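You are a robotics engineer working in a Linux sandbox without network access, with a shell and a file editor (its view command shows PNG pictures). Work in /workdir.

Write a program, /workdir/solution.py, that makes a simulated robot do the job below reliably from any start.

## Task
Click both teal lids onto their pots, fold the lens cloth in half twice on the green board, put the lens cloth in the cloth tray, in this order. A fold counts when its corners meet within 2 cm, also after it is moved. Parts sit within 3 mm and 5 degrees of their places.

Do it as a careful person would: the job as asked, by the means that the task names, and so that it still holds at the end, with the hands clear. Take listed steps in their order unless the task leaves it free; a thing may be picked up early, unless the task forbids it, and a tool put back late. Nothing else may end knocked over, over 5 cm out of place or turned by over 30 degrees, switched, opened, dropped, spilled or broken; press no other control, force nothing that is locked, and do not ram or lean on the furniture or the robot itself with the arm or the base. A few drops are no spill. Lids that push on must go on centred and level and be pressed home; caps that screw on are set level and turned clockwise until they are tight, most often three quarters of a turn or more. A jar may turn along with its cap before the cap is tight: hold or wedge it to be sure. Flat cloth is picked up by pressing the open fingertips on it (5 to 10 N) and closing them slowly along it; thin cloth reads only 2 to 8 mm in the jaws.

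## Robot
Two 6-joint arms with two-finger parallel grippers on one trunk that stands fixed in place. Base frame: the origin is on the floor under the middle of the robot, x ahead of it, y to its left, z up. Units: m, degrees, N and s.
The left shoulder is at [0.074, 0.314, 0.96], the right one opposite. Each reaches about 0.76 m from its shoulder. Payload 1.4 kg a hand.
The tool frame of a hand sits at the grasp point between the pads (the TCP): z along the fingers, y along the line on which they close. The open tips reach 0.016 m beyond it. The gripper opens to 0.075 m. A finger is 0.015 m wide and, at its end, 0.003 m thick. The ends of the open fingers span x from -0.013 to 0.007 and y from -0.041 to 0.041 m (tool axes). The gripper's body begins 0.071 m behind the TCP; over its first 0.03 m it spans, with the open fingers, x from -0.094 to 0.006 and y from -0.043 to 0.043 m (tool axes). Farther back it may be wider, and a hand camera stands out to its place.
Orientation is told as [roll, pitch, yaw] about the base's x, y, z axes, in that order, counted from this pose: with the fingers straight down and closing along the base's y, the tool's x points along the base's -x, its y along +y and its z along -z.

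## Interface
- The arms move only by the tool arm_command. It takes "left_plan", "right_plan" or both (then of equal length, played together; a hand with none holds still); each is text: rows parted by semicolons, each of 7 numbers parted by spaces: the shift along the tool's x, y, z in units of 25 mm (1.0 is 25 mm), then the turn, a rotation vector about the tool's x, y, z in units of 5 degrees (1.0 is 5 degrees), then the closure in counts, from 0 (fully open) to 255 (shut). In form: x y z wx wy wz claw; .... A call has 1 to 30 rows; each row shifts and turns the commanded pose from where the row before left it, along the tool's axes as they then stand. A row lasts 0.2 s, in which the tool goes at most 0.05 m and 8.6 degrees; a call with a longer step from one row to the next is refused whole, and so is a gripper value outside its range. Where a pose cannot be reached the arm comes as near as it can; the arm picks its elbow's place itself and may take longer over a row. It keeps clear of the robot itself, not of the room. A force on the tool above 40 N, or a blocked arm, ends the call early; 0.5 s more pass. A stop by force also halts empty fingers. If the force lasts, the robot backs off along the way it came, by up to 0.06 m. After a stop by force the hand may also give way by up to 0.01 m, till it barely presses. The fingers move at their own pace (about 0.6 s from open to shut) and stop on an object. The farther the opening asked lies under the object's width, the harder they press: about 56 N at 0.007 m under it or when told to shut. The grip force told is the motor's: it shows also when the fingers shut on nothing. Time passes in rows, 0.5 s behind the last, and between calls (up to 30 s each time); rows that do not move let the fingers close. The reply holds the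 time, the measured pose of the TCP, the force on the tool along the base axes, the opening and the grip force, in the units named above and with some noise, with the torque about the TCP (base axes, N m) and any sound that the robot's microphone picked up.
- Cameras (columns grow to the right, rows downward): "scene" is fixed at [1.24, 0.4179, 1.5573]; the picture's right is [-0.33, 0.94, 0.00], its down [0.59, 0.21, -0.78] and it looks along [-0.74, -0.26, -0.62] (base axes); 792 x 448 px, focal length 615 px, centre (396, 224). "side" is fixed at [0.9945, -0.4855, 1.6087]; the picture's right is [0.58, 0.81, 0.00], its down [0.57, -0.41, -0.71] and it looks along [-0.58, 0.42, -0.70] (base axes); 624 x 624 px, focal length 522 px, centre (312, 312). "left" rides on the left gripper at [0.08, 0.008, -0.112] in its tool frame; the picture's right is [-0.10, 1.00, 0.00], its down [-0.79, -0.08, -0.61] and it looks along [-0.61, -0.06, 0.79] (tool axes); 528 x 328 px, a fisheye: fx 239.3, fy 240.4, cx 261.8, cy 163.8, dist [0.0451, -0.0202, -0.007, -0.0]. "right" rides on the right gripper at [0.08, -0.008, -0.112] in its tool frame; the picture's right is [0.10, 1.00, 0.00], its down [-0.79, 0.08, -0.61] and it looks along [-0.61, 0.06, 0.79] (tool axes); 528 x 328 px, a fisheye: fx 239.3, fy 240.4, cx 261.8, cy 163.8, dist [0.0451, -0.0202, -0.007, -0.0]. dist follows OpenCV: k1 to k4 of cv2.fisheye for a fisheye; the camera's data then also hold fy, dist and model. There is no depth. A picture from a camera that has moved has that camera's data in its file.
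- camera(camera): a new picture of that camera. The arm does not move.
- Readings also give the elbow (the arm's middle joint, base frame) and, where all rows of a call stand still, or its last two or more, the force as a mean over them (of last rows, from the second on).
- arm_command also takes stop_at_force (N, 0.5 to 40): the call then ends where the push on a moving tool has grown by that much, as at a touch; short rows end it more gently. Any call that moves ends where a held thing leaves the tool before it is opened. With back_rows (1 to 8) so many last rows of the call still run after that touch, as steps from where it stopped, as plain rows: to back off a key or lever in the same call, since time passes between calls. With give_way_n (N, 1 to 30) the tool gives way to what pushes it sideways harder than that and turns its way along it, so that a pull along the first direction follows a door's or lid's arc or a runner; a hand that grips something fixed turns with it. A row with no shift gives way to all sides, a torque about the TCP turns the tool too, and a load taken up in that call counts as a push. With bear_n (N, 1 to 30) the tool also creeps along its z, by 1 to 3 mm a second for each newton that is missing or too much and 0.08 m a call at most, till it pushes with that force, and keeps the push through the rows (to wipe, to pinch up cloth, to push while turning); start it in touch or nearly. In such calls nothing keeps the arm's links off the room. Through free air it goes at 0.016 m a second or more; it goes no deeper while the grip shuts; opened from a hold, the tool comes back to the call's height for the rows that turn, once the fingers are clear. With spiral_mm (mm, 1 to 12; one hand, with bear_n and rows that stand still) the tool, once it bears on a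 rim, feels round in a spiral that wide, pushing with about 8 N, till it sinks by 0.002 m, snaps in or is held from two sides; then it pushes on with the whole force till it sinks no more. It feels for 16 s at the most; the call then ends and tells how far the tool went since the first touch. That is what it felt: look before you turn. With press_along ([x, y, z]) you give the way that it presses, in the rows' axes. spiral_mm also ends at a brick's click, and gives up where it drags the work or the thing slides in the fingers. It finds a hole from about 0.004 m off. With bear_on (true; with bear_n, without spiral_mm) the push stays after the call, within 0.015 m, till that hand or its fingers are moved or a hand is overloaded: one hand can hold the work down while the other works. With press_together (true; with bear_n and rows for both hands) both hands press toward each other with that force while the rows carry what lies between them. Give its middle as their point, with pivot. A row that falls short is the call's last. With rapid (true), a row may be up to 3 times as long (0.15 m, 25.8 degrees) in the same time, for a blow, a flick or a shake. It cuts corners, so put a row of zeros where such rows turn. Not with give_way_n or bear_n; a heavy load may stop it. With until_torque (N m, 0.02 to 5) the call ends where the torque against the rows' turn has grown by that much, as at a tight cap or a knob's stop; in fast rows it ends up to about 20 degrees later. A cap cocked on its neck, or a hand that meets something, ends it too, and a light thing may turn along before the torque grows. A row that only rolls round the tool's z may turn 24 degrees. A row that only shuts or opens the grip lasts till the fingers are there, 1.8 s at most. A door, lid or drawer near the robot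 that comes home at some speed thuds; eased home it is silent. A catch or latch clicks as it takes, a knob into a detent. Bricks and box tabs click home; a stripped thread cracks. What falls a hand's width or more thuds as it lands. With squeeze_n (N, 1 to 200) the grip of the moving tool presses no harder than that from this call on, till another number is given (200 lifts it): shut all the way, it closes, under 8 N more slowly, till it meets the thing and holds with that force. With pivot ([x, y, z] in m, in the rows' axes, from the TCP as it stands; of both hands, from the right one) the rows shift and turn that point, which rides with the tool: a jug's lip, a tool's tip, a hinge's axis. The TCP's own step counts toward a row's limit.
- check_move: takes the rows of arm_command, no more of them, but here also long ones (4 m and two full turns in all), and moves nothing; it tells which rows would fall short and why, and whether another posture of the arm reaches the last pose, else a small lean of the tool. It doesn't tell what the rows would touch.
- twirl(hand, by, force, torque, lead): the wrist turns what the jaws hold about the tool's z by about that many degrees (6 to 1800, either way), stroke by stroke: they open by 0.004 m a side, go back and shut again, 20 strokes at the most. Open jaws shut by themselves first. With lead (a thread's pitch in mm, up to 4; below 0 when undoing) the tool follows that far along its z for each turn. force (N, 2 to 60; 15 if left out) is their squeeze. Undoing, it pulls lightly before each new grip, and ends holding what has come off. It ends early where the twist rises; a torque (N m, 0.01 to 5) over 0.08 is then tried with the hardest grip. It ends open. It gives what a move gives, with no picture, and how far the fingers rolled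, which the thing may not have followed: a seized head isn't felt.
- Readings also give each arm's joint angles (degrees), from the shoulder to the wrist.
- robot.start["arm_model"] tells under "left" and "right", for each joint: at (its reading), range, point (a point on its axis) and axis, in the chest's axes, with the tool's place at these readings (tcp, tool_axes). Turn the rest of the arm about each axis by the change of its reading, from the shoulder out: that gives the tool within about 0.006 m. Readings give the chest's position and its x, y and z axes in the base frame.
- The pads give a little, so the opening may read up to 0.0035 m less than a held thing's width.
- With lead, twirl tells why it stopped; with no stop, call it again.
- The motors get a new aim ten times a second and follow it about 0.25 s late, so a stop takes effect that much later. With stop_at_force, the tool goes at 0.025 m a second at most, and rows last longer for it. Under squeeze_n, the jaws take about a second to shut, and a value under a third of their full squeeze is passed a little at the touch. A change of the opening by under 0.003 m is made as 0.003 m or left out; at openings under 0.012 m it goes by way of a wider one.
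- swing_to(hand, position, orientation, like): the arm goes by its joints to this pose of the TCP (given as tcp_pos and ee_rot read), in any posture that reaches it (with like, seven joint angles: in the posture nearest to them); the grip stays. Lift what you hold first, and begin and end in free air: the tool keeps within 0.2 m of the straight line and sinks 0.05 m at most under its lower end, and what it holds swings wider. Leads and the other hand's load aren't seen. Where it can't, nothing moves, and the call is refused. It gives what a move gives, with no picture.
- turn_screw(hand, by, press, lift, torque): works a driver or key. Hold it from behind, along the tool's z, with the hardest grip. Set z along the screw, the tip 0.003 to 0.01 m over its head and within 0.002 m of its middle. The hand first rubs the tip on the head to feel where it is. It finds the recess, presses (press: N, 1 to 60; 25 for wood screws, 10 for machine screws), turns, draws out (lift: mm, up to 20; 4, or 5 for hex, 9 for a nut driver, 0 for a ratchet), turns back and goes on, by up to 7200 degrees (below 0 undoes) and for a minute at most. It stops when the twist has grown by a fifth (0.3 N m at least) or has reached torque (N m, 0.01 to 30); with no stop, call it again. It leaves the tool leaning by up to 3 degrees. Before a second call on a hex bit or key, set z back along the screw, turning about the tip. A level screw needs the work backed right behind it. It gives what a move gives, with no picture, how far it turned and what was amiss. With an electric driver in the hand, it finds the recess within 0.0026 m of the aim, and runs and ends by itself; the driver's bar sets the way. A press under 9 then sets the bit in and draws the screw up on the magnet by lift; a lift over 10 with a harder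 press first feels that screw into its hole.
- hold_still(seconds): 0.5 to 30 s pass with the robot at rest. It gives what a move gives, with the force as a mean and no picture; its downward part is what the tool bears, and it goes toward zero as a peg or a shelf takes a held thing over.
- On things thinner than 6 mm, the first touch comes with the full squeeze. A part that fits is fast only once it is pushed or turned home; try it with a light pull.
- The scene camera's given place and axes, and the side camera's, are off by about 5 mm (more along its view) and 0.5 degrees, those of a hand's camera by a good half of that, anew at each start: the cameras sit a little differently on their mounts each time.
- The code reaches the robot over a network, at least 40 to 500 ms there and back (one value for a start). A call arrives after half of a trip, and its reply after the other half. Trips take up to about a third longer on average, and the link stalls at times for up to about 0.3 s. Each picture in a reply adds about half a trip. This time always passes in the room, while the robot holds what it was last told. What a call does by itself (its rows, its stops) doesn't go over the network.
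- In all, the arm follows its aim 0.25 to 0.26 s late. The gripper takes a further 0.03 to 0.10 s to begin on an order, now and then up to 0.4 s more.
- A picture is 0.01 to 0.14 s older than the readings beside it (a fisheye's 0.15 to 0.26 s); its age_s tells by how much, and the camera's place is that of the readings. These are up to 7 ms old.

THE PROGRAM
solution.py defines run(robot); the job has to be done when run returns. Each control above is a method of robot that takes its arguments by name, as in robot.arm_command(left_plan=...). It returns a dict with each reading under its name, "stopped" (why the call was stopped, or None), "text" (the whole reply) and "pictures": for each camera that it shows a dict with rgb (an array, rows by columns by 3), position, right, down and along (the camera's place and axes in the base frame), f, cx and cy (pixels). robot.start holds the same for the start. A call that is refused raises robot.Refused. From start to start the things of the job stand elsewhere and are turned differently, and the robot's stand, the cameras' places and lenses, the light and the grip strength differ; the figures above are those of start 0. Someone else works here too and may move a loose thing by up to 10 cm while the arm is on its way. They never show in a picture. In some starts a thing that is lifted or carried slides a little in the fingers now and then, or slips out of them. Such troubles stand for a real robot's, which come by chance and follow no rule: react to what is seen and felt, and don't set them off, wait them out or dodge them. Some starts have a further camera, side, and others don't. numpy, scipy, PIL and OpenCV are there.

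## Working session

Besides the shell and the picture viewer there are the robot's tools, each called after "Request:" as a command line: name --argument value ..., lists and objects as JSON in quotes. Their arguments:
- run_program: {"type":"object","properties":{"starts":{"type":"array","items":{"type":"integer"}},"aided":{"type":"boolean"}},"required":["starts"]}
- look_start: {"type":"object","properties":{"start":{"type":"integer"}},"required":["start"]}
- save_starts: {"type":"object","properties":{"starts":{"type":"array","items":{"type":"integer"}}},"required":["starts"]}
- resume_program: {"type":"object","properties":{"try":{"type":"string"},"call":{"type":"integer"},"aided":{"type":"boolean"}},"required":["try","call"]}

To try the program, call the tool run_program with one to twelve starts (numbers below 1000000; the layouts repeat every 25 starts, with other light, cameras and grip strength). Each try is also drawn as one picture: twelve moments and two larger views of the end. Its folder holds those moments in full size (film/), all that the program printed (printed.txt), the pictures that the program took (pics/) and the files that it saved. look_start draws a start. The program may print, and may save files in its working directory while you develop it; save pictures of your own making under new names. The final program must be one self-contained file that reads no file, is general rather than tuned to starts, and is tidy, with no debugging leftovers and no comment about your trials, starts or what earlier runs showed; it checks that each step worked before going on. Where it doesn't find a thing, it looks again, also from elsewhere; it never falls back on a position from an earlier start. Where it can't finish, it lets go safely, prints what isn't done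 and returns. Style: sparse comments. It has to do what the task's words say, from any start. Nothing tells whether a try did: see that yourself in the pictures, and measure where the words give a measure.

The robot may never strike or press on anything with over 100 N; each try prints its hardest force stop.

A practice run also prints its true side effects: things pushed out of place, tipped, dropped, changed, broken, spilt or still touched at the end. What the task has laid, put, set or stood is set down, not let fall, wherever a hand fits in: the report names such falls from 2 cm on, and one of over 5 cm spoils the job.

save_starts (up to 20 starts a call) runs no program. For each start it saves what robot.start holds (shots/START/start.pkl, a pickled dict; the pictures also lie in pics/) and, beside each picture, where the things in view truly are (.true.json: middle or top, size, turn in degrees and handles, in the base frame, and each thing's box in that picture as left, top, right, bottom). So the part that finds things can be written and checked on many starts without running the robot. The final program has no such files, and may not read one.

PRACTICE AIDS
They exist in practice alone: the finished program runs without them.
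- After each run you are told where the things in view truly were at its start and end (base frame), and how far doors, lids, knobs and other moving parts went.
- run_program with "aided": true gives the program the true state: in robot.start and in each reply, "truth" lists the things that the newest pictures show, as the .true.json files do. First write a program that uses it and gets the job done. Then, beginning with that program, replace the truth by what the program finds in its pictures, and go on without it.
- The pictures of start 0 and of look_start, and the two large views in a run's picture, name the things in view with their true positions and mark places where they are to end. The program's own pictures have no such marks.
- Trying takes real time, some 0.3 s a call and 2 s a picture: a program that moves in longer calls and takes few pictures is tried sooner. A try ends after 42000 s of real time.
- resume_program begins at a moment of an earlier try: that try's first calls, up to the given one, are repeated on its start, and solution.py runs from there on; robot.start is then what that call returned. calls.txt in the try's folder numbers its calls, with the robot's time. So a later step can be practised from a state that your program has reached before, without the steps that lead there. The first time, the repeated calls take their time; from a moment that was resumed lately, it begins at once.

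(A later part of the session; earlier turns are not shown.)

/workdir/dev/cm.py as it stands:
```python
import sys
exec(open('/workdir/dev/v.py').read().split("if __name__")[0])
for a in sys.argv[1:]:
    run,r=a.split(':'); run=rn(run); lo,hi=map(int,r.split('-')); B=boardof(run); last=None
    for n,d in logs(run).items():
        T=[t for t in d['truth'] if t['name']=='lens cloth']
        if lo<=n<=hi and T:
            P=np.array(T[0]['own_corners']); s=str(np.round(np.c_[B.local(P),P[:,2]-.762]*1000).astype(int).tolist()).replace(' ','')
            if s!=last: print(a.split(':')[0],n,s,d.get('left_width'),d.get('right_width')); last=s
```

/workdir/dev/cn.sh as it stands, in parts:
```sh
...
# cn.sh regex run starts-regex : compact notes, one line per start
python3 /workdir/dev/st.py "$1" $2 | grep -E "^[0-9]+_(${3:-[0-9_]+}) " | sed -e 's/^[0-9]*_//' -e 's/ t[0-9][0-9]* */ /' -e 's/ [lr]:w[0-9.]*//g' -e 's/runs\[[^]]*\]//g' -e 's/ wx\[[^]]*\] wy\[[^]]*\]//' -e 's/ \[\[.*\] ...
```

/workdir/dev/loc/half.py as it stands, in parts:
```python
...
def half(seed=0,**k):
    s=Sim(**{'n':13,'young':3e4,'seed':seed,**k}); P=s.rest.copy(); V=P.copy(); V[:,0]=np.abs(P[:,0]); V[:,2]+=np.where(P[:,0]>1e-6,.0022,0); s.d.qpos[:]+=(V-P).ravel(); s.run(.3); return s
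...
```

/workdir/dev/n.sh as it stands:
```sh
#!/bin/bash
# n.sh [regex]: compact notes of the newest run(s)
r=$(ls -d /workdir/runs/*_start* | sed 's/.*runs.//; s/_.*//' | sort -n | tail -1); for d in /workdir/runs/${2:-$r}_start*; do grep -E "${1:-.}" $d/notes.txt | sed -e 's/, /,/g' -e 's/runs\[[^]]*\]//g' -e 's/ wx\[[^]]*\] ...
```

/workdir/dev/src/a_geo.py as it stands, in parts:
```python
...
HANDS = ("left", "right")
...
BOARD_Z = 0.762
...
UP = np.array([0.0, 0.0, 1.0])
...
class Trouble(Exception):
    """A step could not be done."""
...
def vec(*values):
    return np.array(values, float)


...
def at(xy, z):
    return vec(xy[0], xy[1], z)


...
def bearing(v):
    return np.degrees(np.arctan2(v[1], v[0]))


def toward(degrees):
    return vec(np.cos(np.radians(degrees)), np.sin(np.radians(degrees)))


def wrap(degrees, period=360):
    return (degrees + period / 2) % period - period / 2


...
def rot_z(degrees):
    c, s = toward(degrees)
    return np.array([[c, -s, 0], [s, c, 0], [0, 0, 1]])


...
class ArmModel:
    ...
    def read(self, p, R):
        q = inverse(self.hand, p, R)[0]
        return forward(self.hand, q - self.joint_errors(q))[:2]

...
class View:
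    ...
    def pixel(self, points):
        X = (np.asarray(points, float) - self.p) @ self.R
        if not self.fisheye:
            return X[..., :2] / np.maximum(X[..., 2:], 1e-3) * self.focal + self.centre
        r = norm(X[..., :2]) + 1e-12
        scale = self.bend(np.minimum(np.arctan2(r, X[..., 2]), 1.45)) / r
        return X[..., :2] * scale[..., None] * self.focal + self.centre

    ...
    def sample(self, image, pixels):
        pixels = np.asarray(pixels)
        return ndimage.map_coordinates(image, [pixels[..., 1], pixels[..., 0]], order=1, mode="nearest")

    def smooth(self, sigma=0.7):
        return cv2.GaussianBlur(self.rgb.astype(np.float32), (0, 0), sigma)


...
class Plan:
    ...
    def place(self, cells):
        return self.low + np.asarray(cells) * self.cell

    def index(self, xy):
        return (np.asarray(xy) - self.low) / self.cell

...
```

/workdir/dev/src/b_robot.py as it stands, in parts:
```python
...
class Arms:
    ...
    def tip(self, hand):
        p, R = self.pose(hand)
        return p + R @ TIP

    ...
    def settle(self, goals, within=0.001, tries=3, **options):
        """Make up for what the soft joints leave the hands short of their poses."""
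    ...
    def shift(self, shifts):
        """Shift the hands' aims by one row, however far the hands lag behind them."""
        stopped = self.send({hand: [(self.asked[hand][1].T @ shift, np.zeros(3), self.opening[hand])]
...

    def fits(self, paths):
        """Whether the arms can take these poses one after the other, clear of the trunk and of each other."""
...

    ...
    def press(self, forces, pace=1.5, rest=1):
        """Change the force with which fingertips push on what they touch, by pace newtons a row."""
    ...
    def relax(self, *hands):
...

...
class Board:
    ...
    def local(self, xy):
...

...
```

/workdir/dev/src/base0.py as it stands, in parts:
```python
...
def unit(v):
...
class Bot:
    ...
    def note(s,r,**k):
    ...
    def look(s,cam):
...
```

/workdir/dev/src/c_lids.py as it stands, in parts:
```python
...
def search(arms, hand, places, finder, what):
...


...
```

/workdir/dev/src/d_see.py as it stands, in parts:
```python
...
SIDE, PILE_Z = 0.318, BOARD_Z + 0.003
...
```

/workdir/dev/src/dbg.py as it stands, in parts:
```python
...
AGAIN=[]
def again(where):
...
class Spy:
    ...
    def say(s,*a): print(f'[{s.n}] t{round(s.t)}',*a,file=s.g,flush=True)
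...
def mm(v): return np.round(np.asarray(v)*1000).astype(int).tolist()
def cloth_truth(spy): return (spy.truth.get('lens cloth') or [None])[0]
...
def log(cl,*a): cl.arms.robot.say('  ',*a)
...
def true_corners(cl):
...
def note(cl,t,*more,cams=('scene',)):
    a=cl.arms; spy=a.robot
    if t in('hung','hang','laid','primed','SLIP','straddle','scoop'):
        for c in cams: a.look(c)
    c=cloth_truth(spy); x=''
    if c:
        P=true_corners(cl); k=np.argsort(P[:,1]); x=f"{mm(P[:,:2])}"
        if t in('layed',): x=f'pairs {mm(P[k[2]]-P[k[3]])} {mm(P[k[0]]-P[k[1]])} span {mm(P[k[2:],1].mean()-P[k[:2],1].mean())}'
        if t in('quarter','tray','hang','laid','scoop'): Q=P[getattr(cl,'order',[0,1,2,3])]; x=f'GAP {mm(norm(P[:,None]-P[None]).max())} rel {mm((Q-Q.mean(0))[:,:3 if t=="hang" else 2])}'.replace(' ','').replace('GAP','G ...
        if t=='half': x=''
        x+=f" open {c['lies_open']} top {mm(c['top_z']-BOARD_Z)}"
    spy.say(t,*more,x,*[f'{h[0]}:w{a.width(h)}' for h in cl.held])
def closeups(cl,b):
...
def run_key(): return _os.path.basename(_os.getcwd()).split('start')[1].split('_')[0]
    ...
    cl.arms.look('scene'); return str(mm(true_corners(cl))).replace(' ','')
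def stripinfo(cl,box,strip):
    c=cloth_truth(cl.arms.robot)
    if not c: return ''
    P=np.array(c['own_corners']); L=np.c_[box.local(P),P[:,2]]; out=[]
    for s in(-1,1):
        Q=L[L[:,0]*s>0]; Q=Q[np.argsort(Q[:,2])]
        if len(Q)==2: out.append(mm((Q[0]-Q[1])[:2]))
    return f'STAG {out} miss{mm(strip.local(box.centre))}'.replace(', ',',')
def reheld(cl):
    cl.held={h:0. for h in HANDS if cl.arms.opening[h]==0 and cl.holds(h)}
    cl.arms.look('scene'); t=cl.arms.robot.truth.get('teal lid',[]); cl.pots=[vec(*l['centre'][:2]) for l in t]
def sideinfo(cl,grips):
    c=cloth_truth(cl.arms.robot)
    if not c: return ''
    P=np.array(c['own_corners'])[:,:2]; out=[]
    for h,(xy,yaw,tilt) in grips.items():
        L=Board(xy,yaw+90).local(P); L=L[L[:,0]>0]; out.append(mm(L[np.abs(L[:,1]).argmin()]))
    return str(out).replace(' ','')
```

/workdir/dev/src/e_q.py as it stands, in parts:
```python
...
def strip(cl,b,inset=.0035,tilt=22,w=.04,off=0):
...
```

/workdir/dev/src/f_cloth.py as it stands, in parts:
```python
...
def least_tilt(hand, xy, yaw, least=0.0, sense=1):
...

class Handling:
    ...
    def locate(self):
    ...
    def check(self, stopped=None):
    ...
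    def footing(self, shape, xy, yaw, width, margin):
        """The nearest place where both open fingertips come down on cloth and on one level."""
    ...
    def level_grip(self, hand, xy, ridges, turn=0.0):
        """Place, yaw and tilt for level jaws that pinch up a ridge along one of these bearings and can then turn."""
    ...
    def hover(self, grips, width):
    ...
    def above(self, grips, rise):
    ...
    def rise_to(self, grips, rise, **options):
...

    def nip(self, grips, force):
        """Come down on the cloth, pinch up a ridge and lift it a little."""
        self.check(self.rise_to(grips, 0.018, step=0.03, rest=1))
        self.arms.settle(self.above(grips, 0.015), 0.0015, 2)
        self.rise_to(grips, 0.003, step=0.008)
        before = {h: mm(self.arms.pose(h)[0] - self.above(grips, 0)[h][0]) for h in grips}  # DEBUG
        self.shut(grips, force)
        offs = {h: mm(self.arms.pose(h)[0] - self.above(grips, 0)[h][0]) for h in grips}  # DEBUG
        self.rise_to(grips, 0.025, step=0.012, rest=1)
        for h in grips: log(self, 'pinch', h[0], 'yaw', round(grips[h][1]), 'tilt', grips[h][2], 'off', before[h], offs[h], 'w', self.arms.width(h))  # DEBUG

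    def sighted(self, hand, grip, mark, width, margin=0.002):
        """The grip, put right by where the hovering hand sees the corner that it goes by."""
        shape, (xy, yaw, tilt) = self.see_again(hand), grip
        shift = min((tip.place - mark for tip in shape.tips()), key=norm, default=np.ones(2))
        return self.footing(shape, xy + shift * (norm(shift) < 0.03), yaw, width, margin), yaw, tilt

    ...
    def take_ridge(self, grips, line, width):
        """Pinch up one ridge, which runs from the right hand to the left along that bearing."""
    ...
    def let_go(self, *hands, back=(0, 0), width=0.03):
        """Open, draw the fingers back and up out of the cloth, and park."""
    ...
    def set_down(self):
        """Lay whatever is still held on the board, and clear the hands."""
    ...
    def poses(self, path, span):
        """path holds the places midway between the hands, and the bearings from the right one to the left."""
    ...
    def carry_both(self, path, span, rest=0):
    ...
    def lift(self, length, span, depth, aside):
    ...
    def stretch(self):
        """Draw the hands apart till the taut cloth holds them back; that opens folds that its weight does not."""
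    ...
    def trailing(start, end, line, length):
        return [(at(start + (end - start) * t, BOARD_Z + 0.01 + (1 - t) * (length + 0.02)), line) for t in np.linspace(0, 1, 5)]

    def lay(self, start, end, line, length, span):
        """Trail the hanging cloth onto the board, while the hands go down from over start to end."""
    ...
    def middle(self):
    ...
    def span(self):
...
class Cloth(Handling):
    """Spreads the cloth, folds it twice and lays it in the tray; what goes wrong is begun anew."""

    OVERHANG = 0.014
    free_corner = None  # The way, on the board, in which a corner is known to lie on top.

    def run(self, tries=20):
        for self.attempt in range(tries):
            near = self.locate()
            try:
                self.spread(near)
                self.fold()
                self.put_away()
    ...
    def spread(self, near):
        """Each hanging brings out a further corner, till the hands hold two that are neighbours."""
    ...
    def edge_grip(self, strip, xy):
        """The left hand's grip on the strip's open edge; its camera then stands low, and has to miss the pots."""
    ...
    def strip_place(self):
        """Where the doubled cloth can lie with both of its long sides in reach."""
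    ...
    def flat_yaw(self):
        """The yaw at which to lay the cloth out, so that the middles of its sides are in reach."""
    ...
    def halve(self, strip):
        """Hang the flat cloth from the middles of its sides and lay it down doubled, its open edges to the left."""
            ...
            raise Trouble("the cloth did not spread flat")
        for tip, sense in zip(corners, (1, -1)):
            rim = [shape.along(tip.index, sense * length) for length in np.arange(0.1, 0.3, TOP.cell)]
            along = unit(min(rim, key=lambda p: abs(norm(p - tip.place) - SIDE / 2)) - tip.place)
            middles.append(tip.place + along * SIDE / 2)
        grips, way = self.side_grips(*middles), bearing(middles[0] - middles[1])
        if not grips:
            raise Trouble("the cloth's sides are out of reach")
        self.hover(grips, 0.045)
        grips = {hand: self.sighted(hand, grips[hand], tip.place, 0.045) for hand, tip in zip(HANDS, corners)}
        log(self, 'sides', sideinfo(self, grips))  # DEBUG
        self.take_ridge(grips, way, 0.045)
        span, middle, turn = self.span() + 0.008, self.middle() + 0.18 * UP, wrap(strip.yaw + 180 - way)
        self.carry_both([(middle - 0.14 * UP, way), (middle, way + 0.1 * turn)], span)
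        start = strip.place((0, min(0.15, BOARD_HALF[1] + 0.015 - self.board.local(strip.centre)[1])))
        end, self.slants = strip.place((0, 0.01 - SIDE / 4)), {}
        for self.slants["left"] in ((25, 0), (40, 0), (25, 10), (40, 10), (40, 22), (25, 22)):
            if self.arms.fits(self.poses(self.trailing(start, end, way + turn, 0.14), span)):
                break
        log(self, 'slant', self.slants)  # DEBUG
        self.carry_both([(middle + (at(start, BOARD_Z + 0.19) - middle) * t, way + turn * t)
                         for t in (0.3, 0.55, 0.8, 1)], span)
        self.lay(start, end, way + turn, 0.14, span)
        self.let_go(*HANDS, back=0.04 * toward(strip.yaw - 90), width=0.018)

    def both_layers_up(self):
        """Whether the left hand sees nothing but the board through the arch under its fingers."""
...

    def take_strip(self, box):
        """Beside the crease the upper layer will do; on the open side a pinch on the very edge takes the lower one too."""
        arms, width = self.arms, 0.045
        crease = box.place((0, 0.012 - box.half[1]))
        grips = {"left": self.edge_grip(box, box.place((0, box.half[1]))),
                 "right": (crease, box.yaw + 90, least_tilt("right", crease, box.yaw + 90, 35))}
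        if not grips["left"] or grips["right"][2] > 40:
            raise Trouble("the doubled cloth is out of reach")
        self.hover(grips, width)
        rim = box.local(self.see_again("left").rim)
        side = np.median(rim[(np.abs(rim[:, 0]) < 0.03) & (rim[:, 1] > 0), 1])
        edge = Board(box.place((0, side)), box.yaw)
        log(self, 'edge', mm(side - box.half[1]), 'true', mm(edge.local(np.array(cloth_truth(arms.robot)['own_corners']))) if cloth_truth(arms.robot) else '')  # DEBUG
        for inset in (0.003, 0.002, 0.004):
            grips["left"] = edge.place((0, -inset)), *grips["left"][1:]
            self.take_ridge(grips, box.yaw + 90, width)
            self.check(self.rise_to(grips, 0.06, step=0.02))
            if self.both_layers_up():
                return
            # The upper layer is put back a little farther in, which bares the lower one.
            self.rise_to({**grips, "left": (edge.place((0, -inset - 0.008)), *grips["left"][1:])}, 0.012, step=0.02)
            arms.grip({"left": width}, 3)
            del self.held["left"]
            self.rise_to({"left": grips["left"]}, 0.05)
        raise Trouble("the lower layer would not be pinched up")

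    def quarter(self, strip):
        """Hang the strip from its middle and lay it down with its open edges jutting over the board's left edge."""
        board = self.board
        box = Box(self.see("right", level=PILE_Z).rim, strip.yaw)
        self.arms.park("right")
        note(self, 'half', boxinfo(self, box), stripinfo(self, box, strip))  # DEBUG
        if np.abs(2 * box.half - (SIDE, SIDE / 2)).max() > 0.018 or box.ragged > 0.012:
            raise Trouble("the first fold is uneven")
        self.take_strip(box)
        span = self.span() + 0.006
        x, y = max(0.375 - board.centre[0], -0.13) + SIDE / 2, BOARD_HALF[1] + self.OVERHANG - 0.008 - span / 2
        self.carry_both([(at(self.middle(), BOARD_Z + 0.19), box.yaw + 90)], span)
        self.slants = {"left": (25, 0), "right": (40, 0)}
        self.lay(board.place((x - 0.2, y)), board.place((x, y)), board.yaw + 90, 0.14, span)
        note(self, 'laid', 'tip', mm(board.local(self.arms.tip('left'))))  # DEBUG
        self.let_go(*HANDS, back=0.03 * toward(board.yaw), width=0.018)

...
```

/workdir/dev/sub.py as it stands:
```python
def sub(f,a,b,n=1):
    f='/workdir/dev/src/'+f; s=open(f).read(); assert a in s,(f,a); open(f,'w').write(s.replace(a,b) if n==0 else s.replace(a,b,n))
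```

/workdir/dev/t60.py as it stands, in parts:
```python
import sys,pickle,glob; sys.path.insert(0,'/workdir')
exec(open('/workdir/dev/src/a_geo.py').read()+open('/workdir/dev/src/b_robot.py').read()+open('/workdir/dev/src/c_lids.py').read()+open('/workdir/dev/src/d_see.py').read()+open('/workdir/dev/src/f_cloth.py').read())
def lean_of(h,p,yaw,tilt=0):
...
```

```bash
cd /workdir/dev; cp src/f_cloth.py src/f_old13.py; cat > /tmp/e1.py <<'E'
from sub import sub
sub('f_cloth.py','''    def nip(self, grips, force):
        """Come down on the cloth, pinch up a ridge and lift it a little."""
        self.check(self.rise_to(grips, 0.018, step=0.03, rest=1))
        self.arms.settle(self.above(grips, 0.015), 0.0015, 2)
        self.rise_to(grips, 0.003, step=0.008)
''','''    def alight(self, grips):
        self.check(self.rise_to(grips, 0.018, step=0.03, rest=1))
        self.arms.settle(self.above(grips, 0.015), 0.0015, 2)
        self.rise_to(grips, 0.003, step=0.008)

    def nip(self, grips, force):
        """Come down on the cloth, pinch up a ridge and lift it a little."""
        self.alight(grips)
''')
sub('f_cloth.py','''        return self.footing(shape, xy + shift''','''        if width > 0.04: log(self, 'shift', hand[0], mm(shift))  # DEBUG
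        return self.footing(shape, xy + shift''')
s=open('/workdir/dev/src/f_cloth.py').read()
a=s.index('    def take_strip('); b=s.index('    def quarter(')
s=s[:a]+'''    def open_edge(self, box):
        """How far from the strip's middle the hovering left hand sees its open side end."""
        view, across = self.arms.look("left"), box.half[1] + np.arange(0.025, -0.03, -0.0005)
        pixels = view.pixel([[at(box.place((x, y)), PILE_Z) for x in np.arange(-0.024, 0.025, 0.002)] for y in across])
        red, green = (view.sample(view.smooth(0.6)[..., k], pixels) for k in (0, 1))
        cloth = (red > green) & (np.cumsum(red < 0.9 * green, 0) > 1)
        return np.median(across[cloth.argmax(0)])

    def draw_back(self, grip, length):
        """Slide the upper layer toward the crease under the right hand's open fingertips."""
        arms, (xy, yaw, tilt) = self.arms, grip
        self.alight({"right": (xy + 0.012 * toward(yaw), yaw, tilt)})
        arms.press({"right": -3 * UP})
        first = arms.tip("right")
        for _ in range(3):
            left = length - (first - arms.tip("right"))[:2] @ toward(yaw)
            if left > 0.0015:
                self.check(arms.shift({"right": at(-(left + 0.001) * toward(yaw), 0)}))
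        log(self, 'drawn', mm(rot_z(-yaw) @ (arms.tip('right') - first)))  # DEBUG
        arms.relax("right")
        self.rise_to({"right": grip}, 0.018)

    def take_strip(self, box):
        """Beside the crease the upper layer will do; on the open side the fingers have to come down on the lower one."""
        arms, width = self.arms, 0.045
        crease = box.place((0, 0.01 - box.half[1]))
        grips = {"left": self.edge_grip(box, box.place((0, box.half[1]))),
                 "right": (crease, box.yaw + 90, least_tilt("right", crease, box.yaw + 90, 35))}
        if not grips["left"] or grips["right"][2] > 40:
            raise Trouble("the doubled cloth is out of reach")
        self.hover(grips, width)
        edge = self.open_edge(box)
        log(self, 'edge', mm(edge - box.half[1]), stripinfo(self, box, box))  # DEBUG
        length = 0.006
        for _ in range(2):
            self.draw_back(grips["right"], length)
            before, edge = edge, self.open_edge(box)
            log(self, 'edge', mm(edge - box.half[1]), stripinfo(self, box, box))  # DEBUG
            # As far as the outline has come along, it was the upper layer that jutted.
            if length - (before - edge) > 0.003:
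                break
        grips["left"] = box.place((0, edge - 0.003)), *grips["left"][1:]
        self.take_ridge(grips, box.yaw + 90, width)
        self.check(self.rise_to(grips, 0.06, step=0.02))
        if not self.both_layers_up():
            raise Trouble("the lower layer was not pinched up")

'''+s[b:]
open('/workdir/dev/src/f_cloth.py','w').write(s)
s=open('/workdir/dev/src/dbg.py').read()
a=s.index('def stripinfo('); b=s.index('def reheld(')
s=s[:a]+'''def stripinfo(cl,box,strip):
    c=cloth_truth(cl.arms.robot)
    if not c: return ''
    L=box.local(np.array(c['own_corners']))[getattr(cl,'order',[0,1,2,3])]
    return (f'STAG {[mm(L[1]-L[0]),mm(L[2]-L[3])]}'+(f' miss{mm(strip.local(box.centre))}' if strip is not box else '')).replace(', ',',')
'''+s[b:]
a=s.index('def sideinfo(')
s=s[:a]+'''def sideinfo(cl,grips):
    c=cloth_truth(cl.arms.robot)
    if not c: return ''
    P=true_corners(cl)[:,:2]; a=int(np.argmax(P@toward(45))); b=int(np.argmax(P@toward(-45))); d=1 if (b-a)%4==3 else -1
    cl.order=[(a+d*k)%4 for k in range(4)]; P=cl.board.place(P)
    return str([mm(Board(xy,yaw+90).local(P[k])) for (xy,yaw,tilt),k in zip(grips.values(),(a,b))]).replace(' ','')+f' order{cl.order}'
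'''
s=s.replace("        if t=='half': x=''\n","        if t=='half': x=''\n        if t=='hung': x=str(mm(P[getattr(cl,'order',[0,1,2,3])])).replace(' ','')\n")
open('/workdir/dev/src/dbg.py','w').write(s)
s=open('/workdir/dev/st.py').read()
s=s.replace("p=re.search(r'pairs (\\[.*?\\]) (\\[.*?\\])',r); out.append('H%d'%max(sum(x*x for x in eval(q))**.5 for q in p.groups())+f'[{n}]')","p=re.search(r'STAG (\\S*)',r); out.append('H%d'%max(sum(x*x for x in q)**.5 for q in eval(p[1]))+f'[{n}]' if p else f'H[{n}]')")
open('/workdir/dev/st.py','w').write(s)
E
PYTHONPATH=. python3 /tmp/e1.py; grep -n STAG st.py | cut -c1-80; python3 cm.py 172_7:6-6; ./x 'ld=Lids(arms,board); ld.run(); cl.pots=ld.pressed; arms.robot.say("lids",arms.robot.lids()); LIMIT=arms.robot.t+250; guarded(cl.run)'
```

```text
19:            elif k=='half': p=re.search(r'STAG (\S*)',r); out.append('H%d'%ma
172_7 6 [[94,141,1],[-146,144,7],[-164,-146,10],[76,-170,3]] None None
built
```

```bash
cd /workdir/dev; ./x 'reheld(cl); guarded(lambda:(cl.fold(),cl.put_away()))'
```

```text
built
```

Request:
resume_program --try "149_start7" --call 161 --aided true

```text
start 7: the program ran to its end; ended at 313 s after 38 calls; force stops 0; side effects: none; picture: runs/173_start7/film.png
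truly, at the start (base frame, m): lens pad holder middle [0.591, 0.16, 0.774], turned -89.0 degrees; teal lid middle [0.484, 0.226, 0.756], turned -87.0 degrees; teal lid middle [0.505, 0.114, 0.756], turned -105.0 degrees; lens cloth middle [0.495, -0.408, 0.77], its own corners [[0.592, -0.36, 0.753], [0.571, -0.466, 0.751], [0.52, -0.526, 0.751], [0.403, -0.349, 0.751]], 31% lying open; green board top [0.566, -0.145, 0.762], turned -93.0 degrees; cloth tray top [0.532, 0.411, 0.754], turned -98.0 degrees; green board middle [0.566, -0.145, 0.756], turned -93.0 degrees; cloth tray middle [0.532, 0.411, 0.76], turned -98.0 degrees
truly, at the end (base frame, m): lens pad holder middle [0.588, 0.16, 0.774], turned -89.0 degrees; teal lid middle [0.589, 0.12, 0.797], turned -96.0 degrees; teal lid middle [0.587, 0.2, 0.797], turned -90.0 degrees; lens cloth middle [0.541, -0.066, 0.764], its own corners [[0.369, -0.039, 0.751], [0.389, -0.008, 0.769], [0.693, 0.013, 0.763], [0.673, 0.03, 0.764]], 50% lying open; green board top [0.566, -0.145, 0.762], turned -93.0 degrees; cloth tray top [0.532, 0.411, 0.754], turned -98.0 degrees; cloth tray middle [0.532, 0.411, 0.76], turned -98.0 degrees; antistatic bag middle [0.43, -0.71, 0.761], turned -100.0 degrees
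```

```bash
cd /workdir/dev; C=200 ./n.sh
```

```text
[6] flat area 0.88 across 312 tip[102,144] a92  c0:1 tip[85,-167] a91  c3:1 [[102,143],[-138,145],[-156,-144],[84,-168]] open 0.86 top 21
[7] spreadbox box[284,311] at[-45,-3] yaw-3 rag4
[10] shift l [-1,-3]
[12] shift r [9,-1]
[12] sides [[159,23],[149,-25]] order[0,1,2,3]
[21] pinch l yaw -96 tilt 35.0 off [2,-1,5] [2,-1,3] w 0.002
[21] pinch r yaw -96 tilt -0.0 off [0,0,4] [-1,0,4] w 0.0017
[25] slant {'left': (25,10)}
[28] hung span 267 262 [[-208,168,59],[-180,169,22],[125,199,58],[99,228,48]] open 0.14 top 190 l:w0.002 r:w0.002
[38] half box[321,155] at[-27,80] yaw12 rag11 STAG [[25,28],[17,-20]] miss[0,-11]  open 0.5 top 17
[0] CRASH <run_path>.Trouble: the doubled cloth is out of reach | raise Trouble("the doubled cloth is out of reach") | File "solution.py",line 1646,in take_strip | self.take_strip(box) | File "solutio
```

```bash
cd /workdir/dev; cat src/g_k.py; grep -n "^def \|^class " src/g_j.py src/g_u.py src/g_s.py; python3 v.py raw 2 700 173_7:12,28,38,37
```

```text
def P4(cl):
    cl.arms.robot.hold_still(seconds=.5); return true_corners(cl)
def trials(cl,opts,reps=2):
    a=cl.arms; B=cl.board; a.look('scene'); a.park(*HANDS); quiet=globals()['log']; rng=np.random.default_rng(1)
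    for width,force,tl,tr,ry,rows in opts:
        out=[]
        for k in range(reps):
            P=P4(cl); L,R=[P[P[:,1]*s>0] for s in(1,-1)]; L,R=L[np.argsort(-L[:,0])],R[np.argsort(-R[:,0])]; dx=rng.uniform(-.01,.01)
            m=[B.place(Q[0,:2]+unit(Q[1,:2]-Q[0,:2])*(.155+dx)) for Q in(L,R)]; yaw=bearing(m[1]-m[0]); i=.022*unit(m[1]-m[0])
            g={'left':(m[0]+i,yaw,least_tilt('left',m[0]+i,yaw,tl)),'right':(m[1]-i,yaw+ry,least_tilt('right',m[1]-i,yaw+ry,tr))}
            cl.hover(g,width); cl.rise_to(g,.018,step=.03,rest=1); a.settle(cl.above(g,.015),.0015,1); cl.rise_to(g,.003,step=.008)
            a.press({h:-force*UP for h in HANDS},pace=2); a.grip({h:0. for h in HANDS},rows,squeeze_n=200); a.grip({h:0. for h in HANDS},1); a.relax(*HANDS)
            Q=P4(cl); cl.rise_to(g,.02,step=.012,rest=1); o=[]
            for h,s in zip(HANDS,(1,-1)):
                j=np.flatnonzero(P[:,1]*s>0); j=j[np.argsort(-P[j,0])]; d=mm(np.abs((Q-P)[j,0])); o.append(f"{d[0]}/{d[1]}{'' if .0009<a.width(h)<.004 else '!w%d'%round(a.width(h)*1000)}")
            out.append(' '.join(o))
            cl.rise_to(g,.004,step=.012); a.press({h:-7*UP for h in HANDS},pace=3); a.grip({h:width+.004 for h in HANDS},4); a.relax(*HANDS); cl.rise_to(g,.04)
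        log(cl,(width,force,float(g['left'][2]),float(g['right'][2]),ry,rows),' | '.join(out),'top',mm(cloth_truth(a.robot)['top_z']-BOARD_Z))
src/g_j.py:2:def corners_now(cl):
src/g_j.py:4:def reheld(cl):
src/g_j.py:7:class J(Cloth):
src/g_j.py:55:def variant(options):
src/g_j.py:57:def nip(cl,h,xy,yaw,tilt,width,force,rise=.04,rows=5):
src/g_j.py:61:def nips(cl,opts):
src/g_j.py:68:def arch(cl,inset,rises,width,shift=0):
src/g_j.py:75:def lay2(cl):
src/g_j.py:85:def khang(cl,inset=.02,start=.085):
src/g_j.py:105:def probe(cl):
src/g_u.py:2:def reheld(cl):
src/g_u.py:5:def flaps(cl,fold):
src/g_u.py:12:def flips(cl,names,reach=.144,half=.159):
src/g_u.py:24:def variant(options):
src/g_u.py:27:def corners_now(cl):
src/g_u.py:29:def peel(cl,forces,swipes):
src/g_s.py:2:def corners(cl,t,cams=('scene',)):
src/g_s.py:5:def scoop3(cl,h,edge,out,yaw,inner=.05,gap=.008,force=5,stack=.006,n=5,pics=True):
src/g_s.py:14:def slay(cl,h='right',inner=.05,dx=0,y0=-.12,over=.015,**k):
src/g_s.py:27:def rolled(h,p,yaw,roll,tilt=None):
src/g_s.py:31:def flip(cl,h='right',s=-1,inner=.05,dx=0,roll=50,**k):
src/g_s.py:43:def near_test(cl):
src/g_s.py:51:def drape2(cl,h,s,yaw,end,length=.15,run=.22,roll=30):
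src/g_s.py:59:def redo(cl,h,s,inner=.05,dx=0,**k):
src/g_s.py:63:def up(cl,h):
src/g_s.py:65:def halve2(cl,aside,crease=.41):
src/g_s.py:76:def faces(cl,h,s,x,roll=45,w=.03,pics=True):
src/g_s.py:84:def flip2(cl,h='right',s=-1,dx=0,roll=45,back=45):
src/g_s.py:95:def reheld(cl):
src/g_s.py:97:def fwd(cl,inset=.035,w=.04):
src/g_s.py:108:def pairs(cl):
src/g_s.py:110:def lays(cl,profiles,n=4,aside=-.038,stretch=.008):
src/g_s.py:122:def shake(cl,d,n=3,hold=1):
src/g_s.py:128:def shakes(cl):
src/g_s.py:134:def relay(cl,over=.016,crease=.40):
src/g_s.py:145:def flip3(cl,names,h='right',s=-1,dx=0,step=.02,release=True):
src/g_s.py:157:def flip4(cl,variants,h='right',s=-1,dx=0,step=.02,release=True):
src/g_s.py:170:def push(cl,h='right',s=1,w=.06,over=.011,yaw=90,force=2,n=3,dx=0):
src/g_s.py:181:def xfer(cl,h,side,inner=.028,along=0,end=(-.13,.05),run=.22,yaw=None,roll=30,pics=True,**k):
src/g_s.py:197:def spade(cl,h,side,along=0,roll=45,w=.035,force=3,path=((.008,0),(.016,0),(.024,0)),yaw=None,box=None,close=True):
src/g_s.py:215:def sweep(cl,h,along=0,roll=18,w=.07,force=5,gap=.004,n=4,pics=True,extra=0):
src/g_s.py:228:def away(cl,h,yaw,end,run=.2,L=.125,roll=30,pics=('scene',),top=.19):
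src/g_s.py:238:def totray(cl,h='left',**k):
src/g_s.py:241:def trials(cl,L):
src/g_s.py:249:def lifted(cl,h,z=.04):
src/g_s.py:251:def side_gap(cl,h,yaw):
src/g_s.py:256:def sweep2(cl,h,along=.03,roll=13,w=.075,force=7,gap=.002,n=6,pics=True):
src/g_s.py:272:def totray2(cl,h='left',top=.2,**k):
src/g_s.py:275:def layin(cl,h='left',roll=0,z=.015,w=.075,shift=.0,run=.2,L=.12,top=.2,tray=((.461,.348),7),along=.02,n=6):
src/g_s.py:283:def drag(cl,h='left',along=.045,inner=.04,over=.011,rise=.012,**k):
src/g_s.py:294:def lay2(cl,h,T,along,roll=40,z=.012,run=.2,L=.16,top=.22):
src/g_s.py:302:def p2(cl,h='left',dx=.02):
src/g_s.py:305:def rol(h,p,yaw,roll,tilt=5):
src/g_s.py:308:def faces2(cl,x,tilt=5,roll=45,w=.03,rise=.014,pics=True):
src/g_s.py:316:def flip5(cl,dx=0,over=.011,path='chord'):
src/g_s.py:329:def take2(cl,b,dx=-.03,tilt=45):
src/g_s.py:333:def endbox(cl):
src/g_s.py:335:def flip6(cl,dx=0,over=.012,path='chord'):
src/g_s.py:347:def take3(cl,b,dx=0,tilt=5):
src/g_s.py:352:def hand_over(cl,tR=20,tL=78,pics=('scene','side')):
src/g_s.py:366:def hold(p,yaw,roll,tL=78):
src/g_s.py:369:def lay3(cl,T,pics=('scene',)):
src/g_s.py:376:def p3(cl,tilt=20):
src/g_s.py:382:def lay4(cl,T,s=1,pics=('scene',),r0=20,r1=0,y=0):
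```

View /workdir/dev/s1.png

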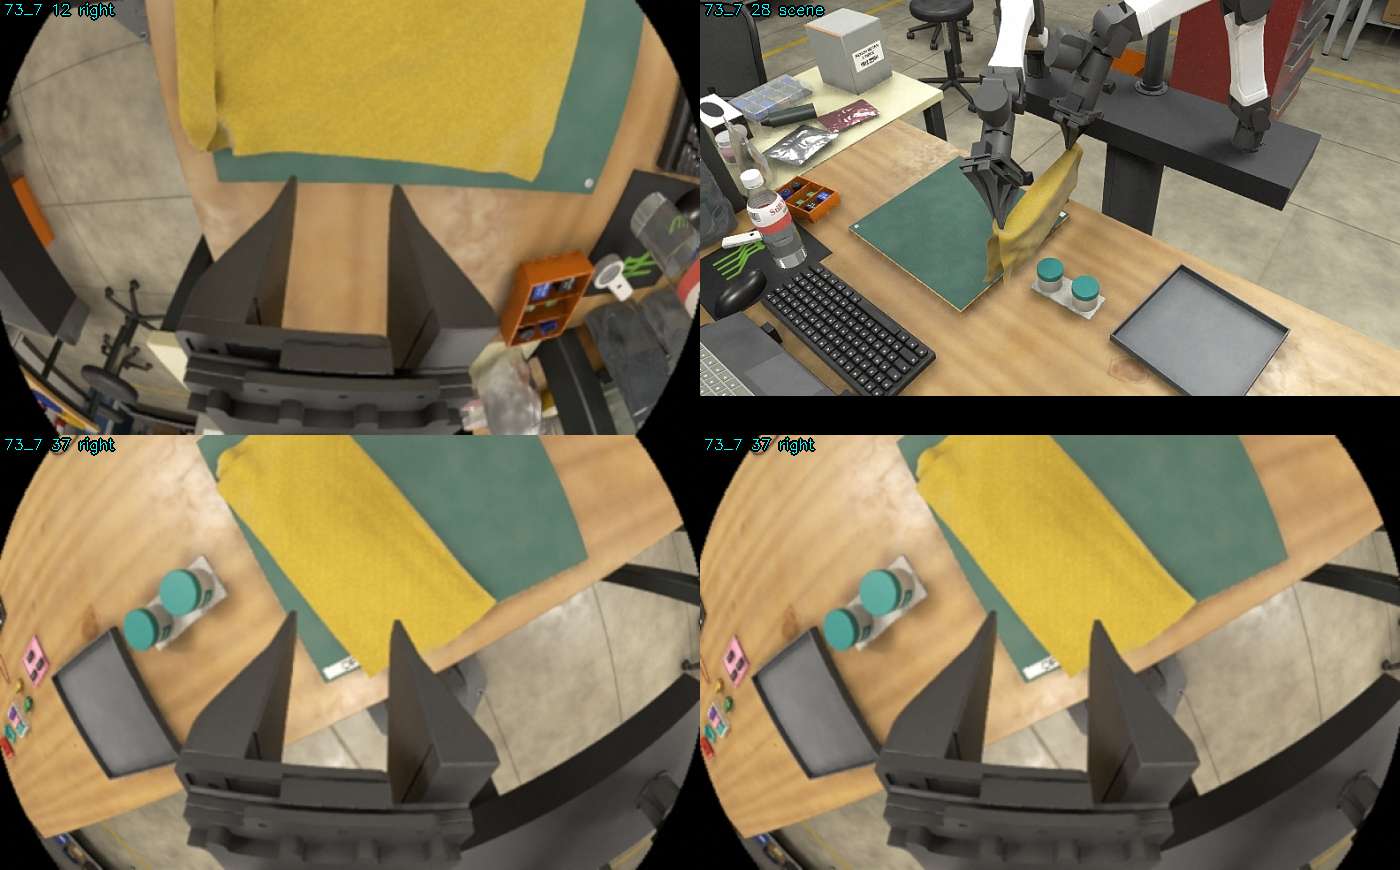

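```bash
cd /workdir/dev; grep -H " | .* top " ../runs/1[5-7]*/notes.txt | grep -v CRASH | cut -c9-200
```

```text
169_start8/notes.txt:[35] t358    (0.03, 7, 10.0, -10.0, 0, 5) 3/0!w0 5/1!w0 | 0/1!w0 5/18!w8 top 19
169_start8/notes.txt:[67] t398    (0.024, 7, 10.0, -10.0, 0, 5) 3/1!w0 4/9 | 0/3 0/1!w0 top 31
169_start8/notes.txt:[99] t444    (0.03, 12, 10.0, -10.0, 0, 5) 1/2 33/0 | 1/2 0/1 top 25
169_start8/notes.txt:[131] t496    (0.045, 12, 10.0, -10.0, 0, 5) 0/1 1/16 | 15/12 19/3 top 34
169_start8/notes.txt:[163] t554    (0.045, 7, 0.0, 0.0, 0, 5) 14/13 8/7!w11 | 0/5 3/31 top 29
169_start8/notes.txt:[195] t608    (0.045, 7, 10.0, -10.0, 0, 12) 3/3 9/2!w9 | 0/9 0/1 top 32
169_start8/notes.txt:[227] t660    (0.045, 7, 10.0, -10.0, 0, 5) 1/10 9/7 | 8/13 2/0 top 36
170_start7/notes.txt:[35] t311    (0.03, 7, 37.5, -10.0, 0, 5) 7/8!w0 2/27 | 24/11 5/4 top 18
170_start7/notes.txt:[67] t356    (0.024, 7, 20.0, -10.0, 0, 5) 8/1 2/1 | 0/3!w0 1/3!w0 top 19
170_start7/notes.txt:[99] t408    (0.03, 12, 22.5, -10.0, 0, 5) 6/3 0/3!w0 | 1/19 1/4!w0 top 25
170_start7/notes.txt:[131] t468    (0.045, 12, 25.0, -10.0, 0, 5) 1/8 10/20 | 2/14 3/1 top 28
170_start7/notes.txt:[163] t528    (0.045, 7, 30.0, 0.0, 0, 5) 0/16 3/12 | 0/18 0/12 top 30
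170_start7/notes.txt:[195] t584    (0.045, 7, 27.5, -10.0, 0, 12) 0/9 0/12 | 12/12 7/15 top 28
170_start7/notes.txt:[227] t652    (0.045, 7, 20.0, -10.0, 0, 5) 0/16 11/12 | 1/17 0/9 top 25
```

```bash
cd /workdir/dev; cat > /tmp/e2.py <<'E'
from sub import sub
sub('f_cloth.py','''        return [(at(start + (end - start) * t, BOARD_Z + 0.01 + (1 - t) * (length + 0.02)), line) for t in np.linspace(0, 1, 5)]''',
'''        parts, heights = np.r_[0, 0.08:1:5j], np.r_[length + 0.03, length - 0.005:0.01:5j]
        return [(at(start + (end - start) * part, BOARD_Z + height), line) for part, height in zip(parts, heights)]''')
sub('f_cloth.py','''        self.hover(grips, 0.045)
        grips = {hand: self.sighted(hand, grips[hand], tip.place, 0.045) for''','''        self.hover(grips, self.RIDGE)
        grips = {hand: self.sighted(hand, grips[hand], tip.place, self.RIDGE) for''')
sub('f_cloth.py','self.take_ridge(grips, way, 0.045)','self.take_ridge(grips, way, self.RIDGE)')
sub('f_cloth.py','    OVERHANG = 0.014\n','    RIDGE, OVERHANG = 0.045, 0.014\n')
sub('f_cloth.py','''        self.lay(start, end, way + turn, 0.14, span)
''','''        self.lay(start, end, way + turn, 0.14, span)
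        again('strip')  # DEBUG
''')
E
PYTHONPATH=. python3 /tmp/e2.py; cat > src/g_m.py <<'E'

def unfold(cl):
    a=cl.arms; B=cl.board; span=cl.span()+.003; line=bearing(a.tip('left')-a.tip('right')); m=cl.middle(); flat=Board(B.place((-.05,0)),cl.flat_yaw()); turn=wrap(flat.yaw+90-line)
    s,e=flat.place([(.14,0),(-.06,0)])
    cl.carry_both([(m+.16*UP,line)],span); cl.slants={'left':(25,0),'right':(0,0)}
    cl.carry_both([(at(m[:2]+(s-m[:2])*t,BOARD_Z+.19),line+turn*t) for t in(.25,.5,.75,1)],span); cl.slants={}
    cl.carry_both(cl.trailing(s,e,flat.yaw+90,.14),span); cl.let_go(*HANDS); a.look('scene')
    P=B.place(true_corners(cl)[cl.order,:2]); u=unit(P[0]-P[3]); v=-toward(bearing(u)-90); g={}
    for h,p,k in(('left',P[0],1),('right',P[3],-1)):
        inward=unit(v-k*u); g[h]=cl.level_grip(h,p+.033*inward,bearing(inward)+vec(45,-45)*k,0)
        if not g[h]: raise Trouble('nogrip')
    cl.hover(g,.04); cl.take_ridge(g,bearing(u),.04); cl.slants={}
    cl.lift(.28,cl.span(),0,0); span=cl.stretch(); cl.lay(*flat.place([(.22,0),(-.125,0)]),flat.yaw+90,.29,span); cl.let_go(*HANDS)
def cycles(cl,widths,limit):
    a=cl.arms; k=int(run_key()); flat=False
    while a.robot.t<limit:
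        try:
            if not flat: cl.spread(cl.locate())
            flat=False; k+=1; cl.RIDGE=widths[k%len(widths)]; strip=cl.strip_place(); AGAIN[:]=['strip']
            try: cl.halve(strip)
            except Trouble as t:
                if str(t)!='again': raise
            a.look('scene'); a.robot.say('TRIAL',cl.RIDGE,stripinfo(cl,strip,strip))
            if a.robot.t>limit-45: return
            unfold(cl); flat=True
        except Trouble as t:
            note(cl,'SLIP',t); cl.set_down(); cl.attempt+=1
E
./x 'reheld(cl); cl.RIDGE=.06; strip=cl.strip_place(); AGAIN[:]=["strip"]; guarded(lambda:cl.halve(strip)); arms.look("scene"); arms.robot.say("TRIAL",stripinfo(cl,strip,strip)); guarded(lambda:unfold(cl)); note(cl,"SLIP")' g_m.py
```

```text
built
```

Request:
resume_program --try "149_start7" --call 161 --aided true

```text
start 7: the program ran to its end; ended at 346 s after 60 calls; force stops 0; side effects: none; picture: runs/174_start7/film.png
truly, at the start (base frame, m): lens pad holder middle [0.591, 0.16, 0.774], turned -89.0 degrees; teal lid middle [0.484, 0.226, 0.756], turned -87.0 degrees; teal lid middle [0.505, 0.114, 0.756], turned -105.0 degrees; lens cloth middle [0.495, -0.408, 0.77], its own corners [[0.592, -0.36, 0.753], [0.571, -0.466, 0.751], [0.52, -0.526, 0.751], [0.403, -0.349, 0.751]], 31% lying open; green board top [0.566, -0.145, 0.762], turned -93.0 degrees; cloth tray top [0.532, 0.411, 0.754], turned -98.0 degrees; green board middle [0.566, -0.145, 0.756], turned -93.0 degrees; cloth tray middle [0.532, 0.411, 0.76], turned -98.0 degrees
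truly, at the end (base frame, m): lens pad holder middle [0.588, 0.16, 0.774], turned -89.0 degrees; teal lid middle [0.589, 0.12, 0.797], turned -96.0 degrees; teal lid middle [0.587, 0.2, 0.797], turned -90.0 degrees; lens cloth middle [0.495, -0.147, 0.763], its own corners [[0.391, -0.001, 0.767], [0.636, 0.011, 0.763], [0.647, -0.304, 0.763], [0.425, -0.286, 0.766]], 84% lying open; green board top [0.566, -0.145, 0.762], turned -93.0 degrees; cloth tray top [0.532, 0.411, 0.754], turned -98.0 degrees; cloth tray middle [0.532, 0.411, 0.76], turned -98.0 degrees; antistatic bag middle [0.43, -0.71, 0.761], turned -100.0 degrees
```

```bash
cd /workdir/dev; C=200 ./n.sh
```

```text
[6] flat area 0.88 across 311 tip[102,144] a92  c0:1 tip[85,-167] a92  c3:1 [[102,143],[-138,145],[-156,-144],[84,-168]] open 0.86 top 21
[7] spreadbox box[283,311] at[-45,-3] yaw-3 rag4
[10] shift l [-2,-1]
[12] shift r [9,-2]
[12] sides [[160,21],[149,-24]] order[0,1,2,3]
[19] pinch l yaw -96 tilt 35.0 off [1,-1,4] [1,-2,5] w 0.002
[19] pinch r yaw -96 tilt -0.0 off [-1,0,4] [-2,1,4] w 0.0023
[22] slant {'left': (40,0)}
[25] hung span 266 263 [[-199,175,39],[-187,166,30],[121,207,50],[104,221,42]] open 0.13 top 190 l:w0.002 r:w0.0023
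[26] STOP out of reach in row 5 (row 5: the arm would meet the other arm; short by 0.016 m and 0.0 d [0.002,0.0023]
[27] STOP out of reach in row 1 (row 1: the arm would meet the other arm; short by 0.046 m and 0.0 d [0.002,0.0023]
[28] STOP out of reach in row 1 (row 1: the arm would meet the other arm; short by 0.044 m and 0.0 d [0.002,0.0023]
[29] STOP out of reach in row 1 (row 1: the arm would meet the other arm; short by 0.043 m and 0.0 d [0.002,0.0023]
[30] STOP out of reach in row 1 (row 1: the arm would meet the other arm; short by 0.036 m and 0.0 d [0.002,0.0023]
[31] TRIAL STAG [[13,-17],[11,-2]]
[49] pinch l yaw 5 tilt 32.5 off [1,1,4] [1,-10,4] w 0.002
[49] pinch r yaw 5 tilt 17.5 off [0,1,5] [-1,10,4] w 0.002
[52] stretch [248,252,254]
[55] hung span 254 254 [[178,137,311],[108,159,21],[128,-148,34],[188,-111,330]] open 0.16 top 340 l:w0.002 r:w0.002
[60] SLIP [[-182,135],[62,159],[89,-155],[-134,-148]] open 0.84 top 19
```

```bash
cd /workdir/dev; cat > /tmp/e3.py <<'E'
from sub import sub
sub('f_cloth.py','''            if self.arms.fits(self.poses(self.trailing(start, end, way + turn, 0.14), span)):
''','''            if self.arms.fits(self.poses(self.trailing(start, end, way + turn - 4, 0.14), span)):
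''')
E
PYTHONPATH=. python3 /tmp/e3.py; ./x 'reheld(cl); guarded(lambda:cycles(cl,(.045,.054,.062,.07),560))' g_m.py
```

```text
built
```

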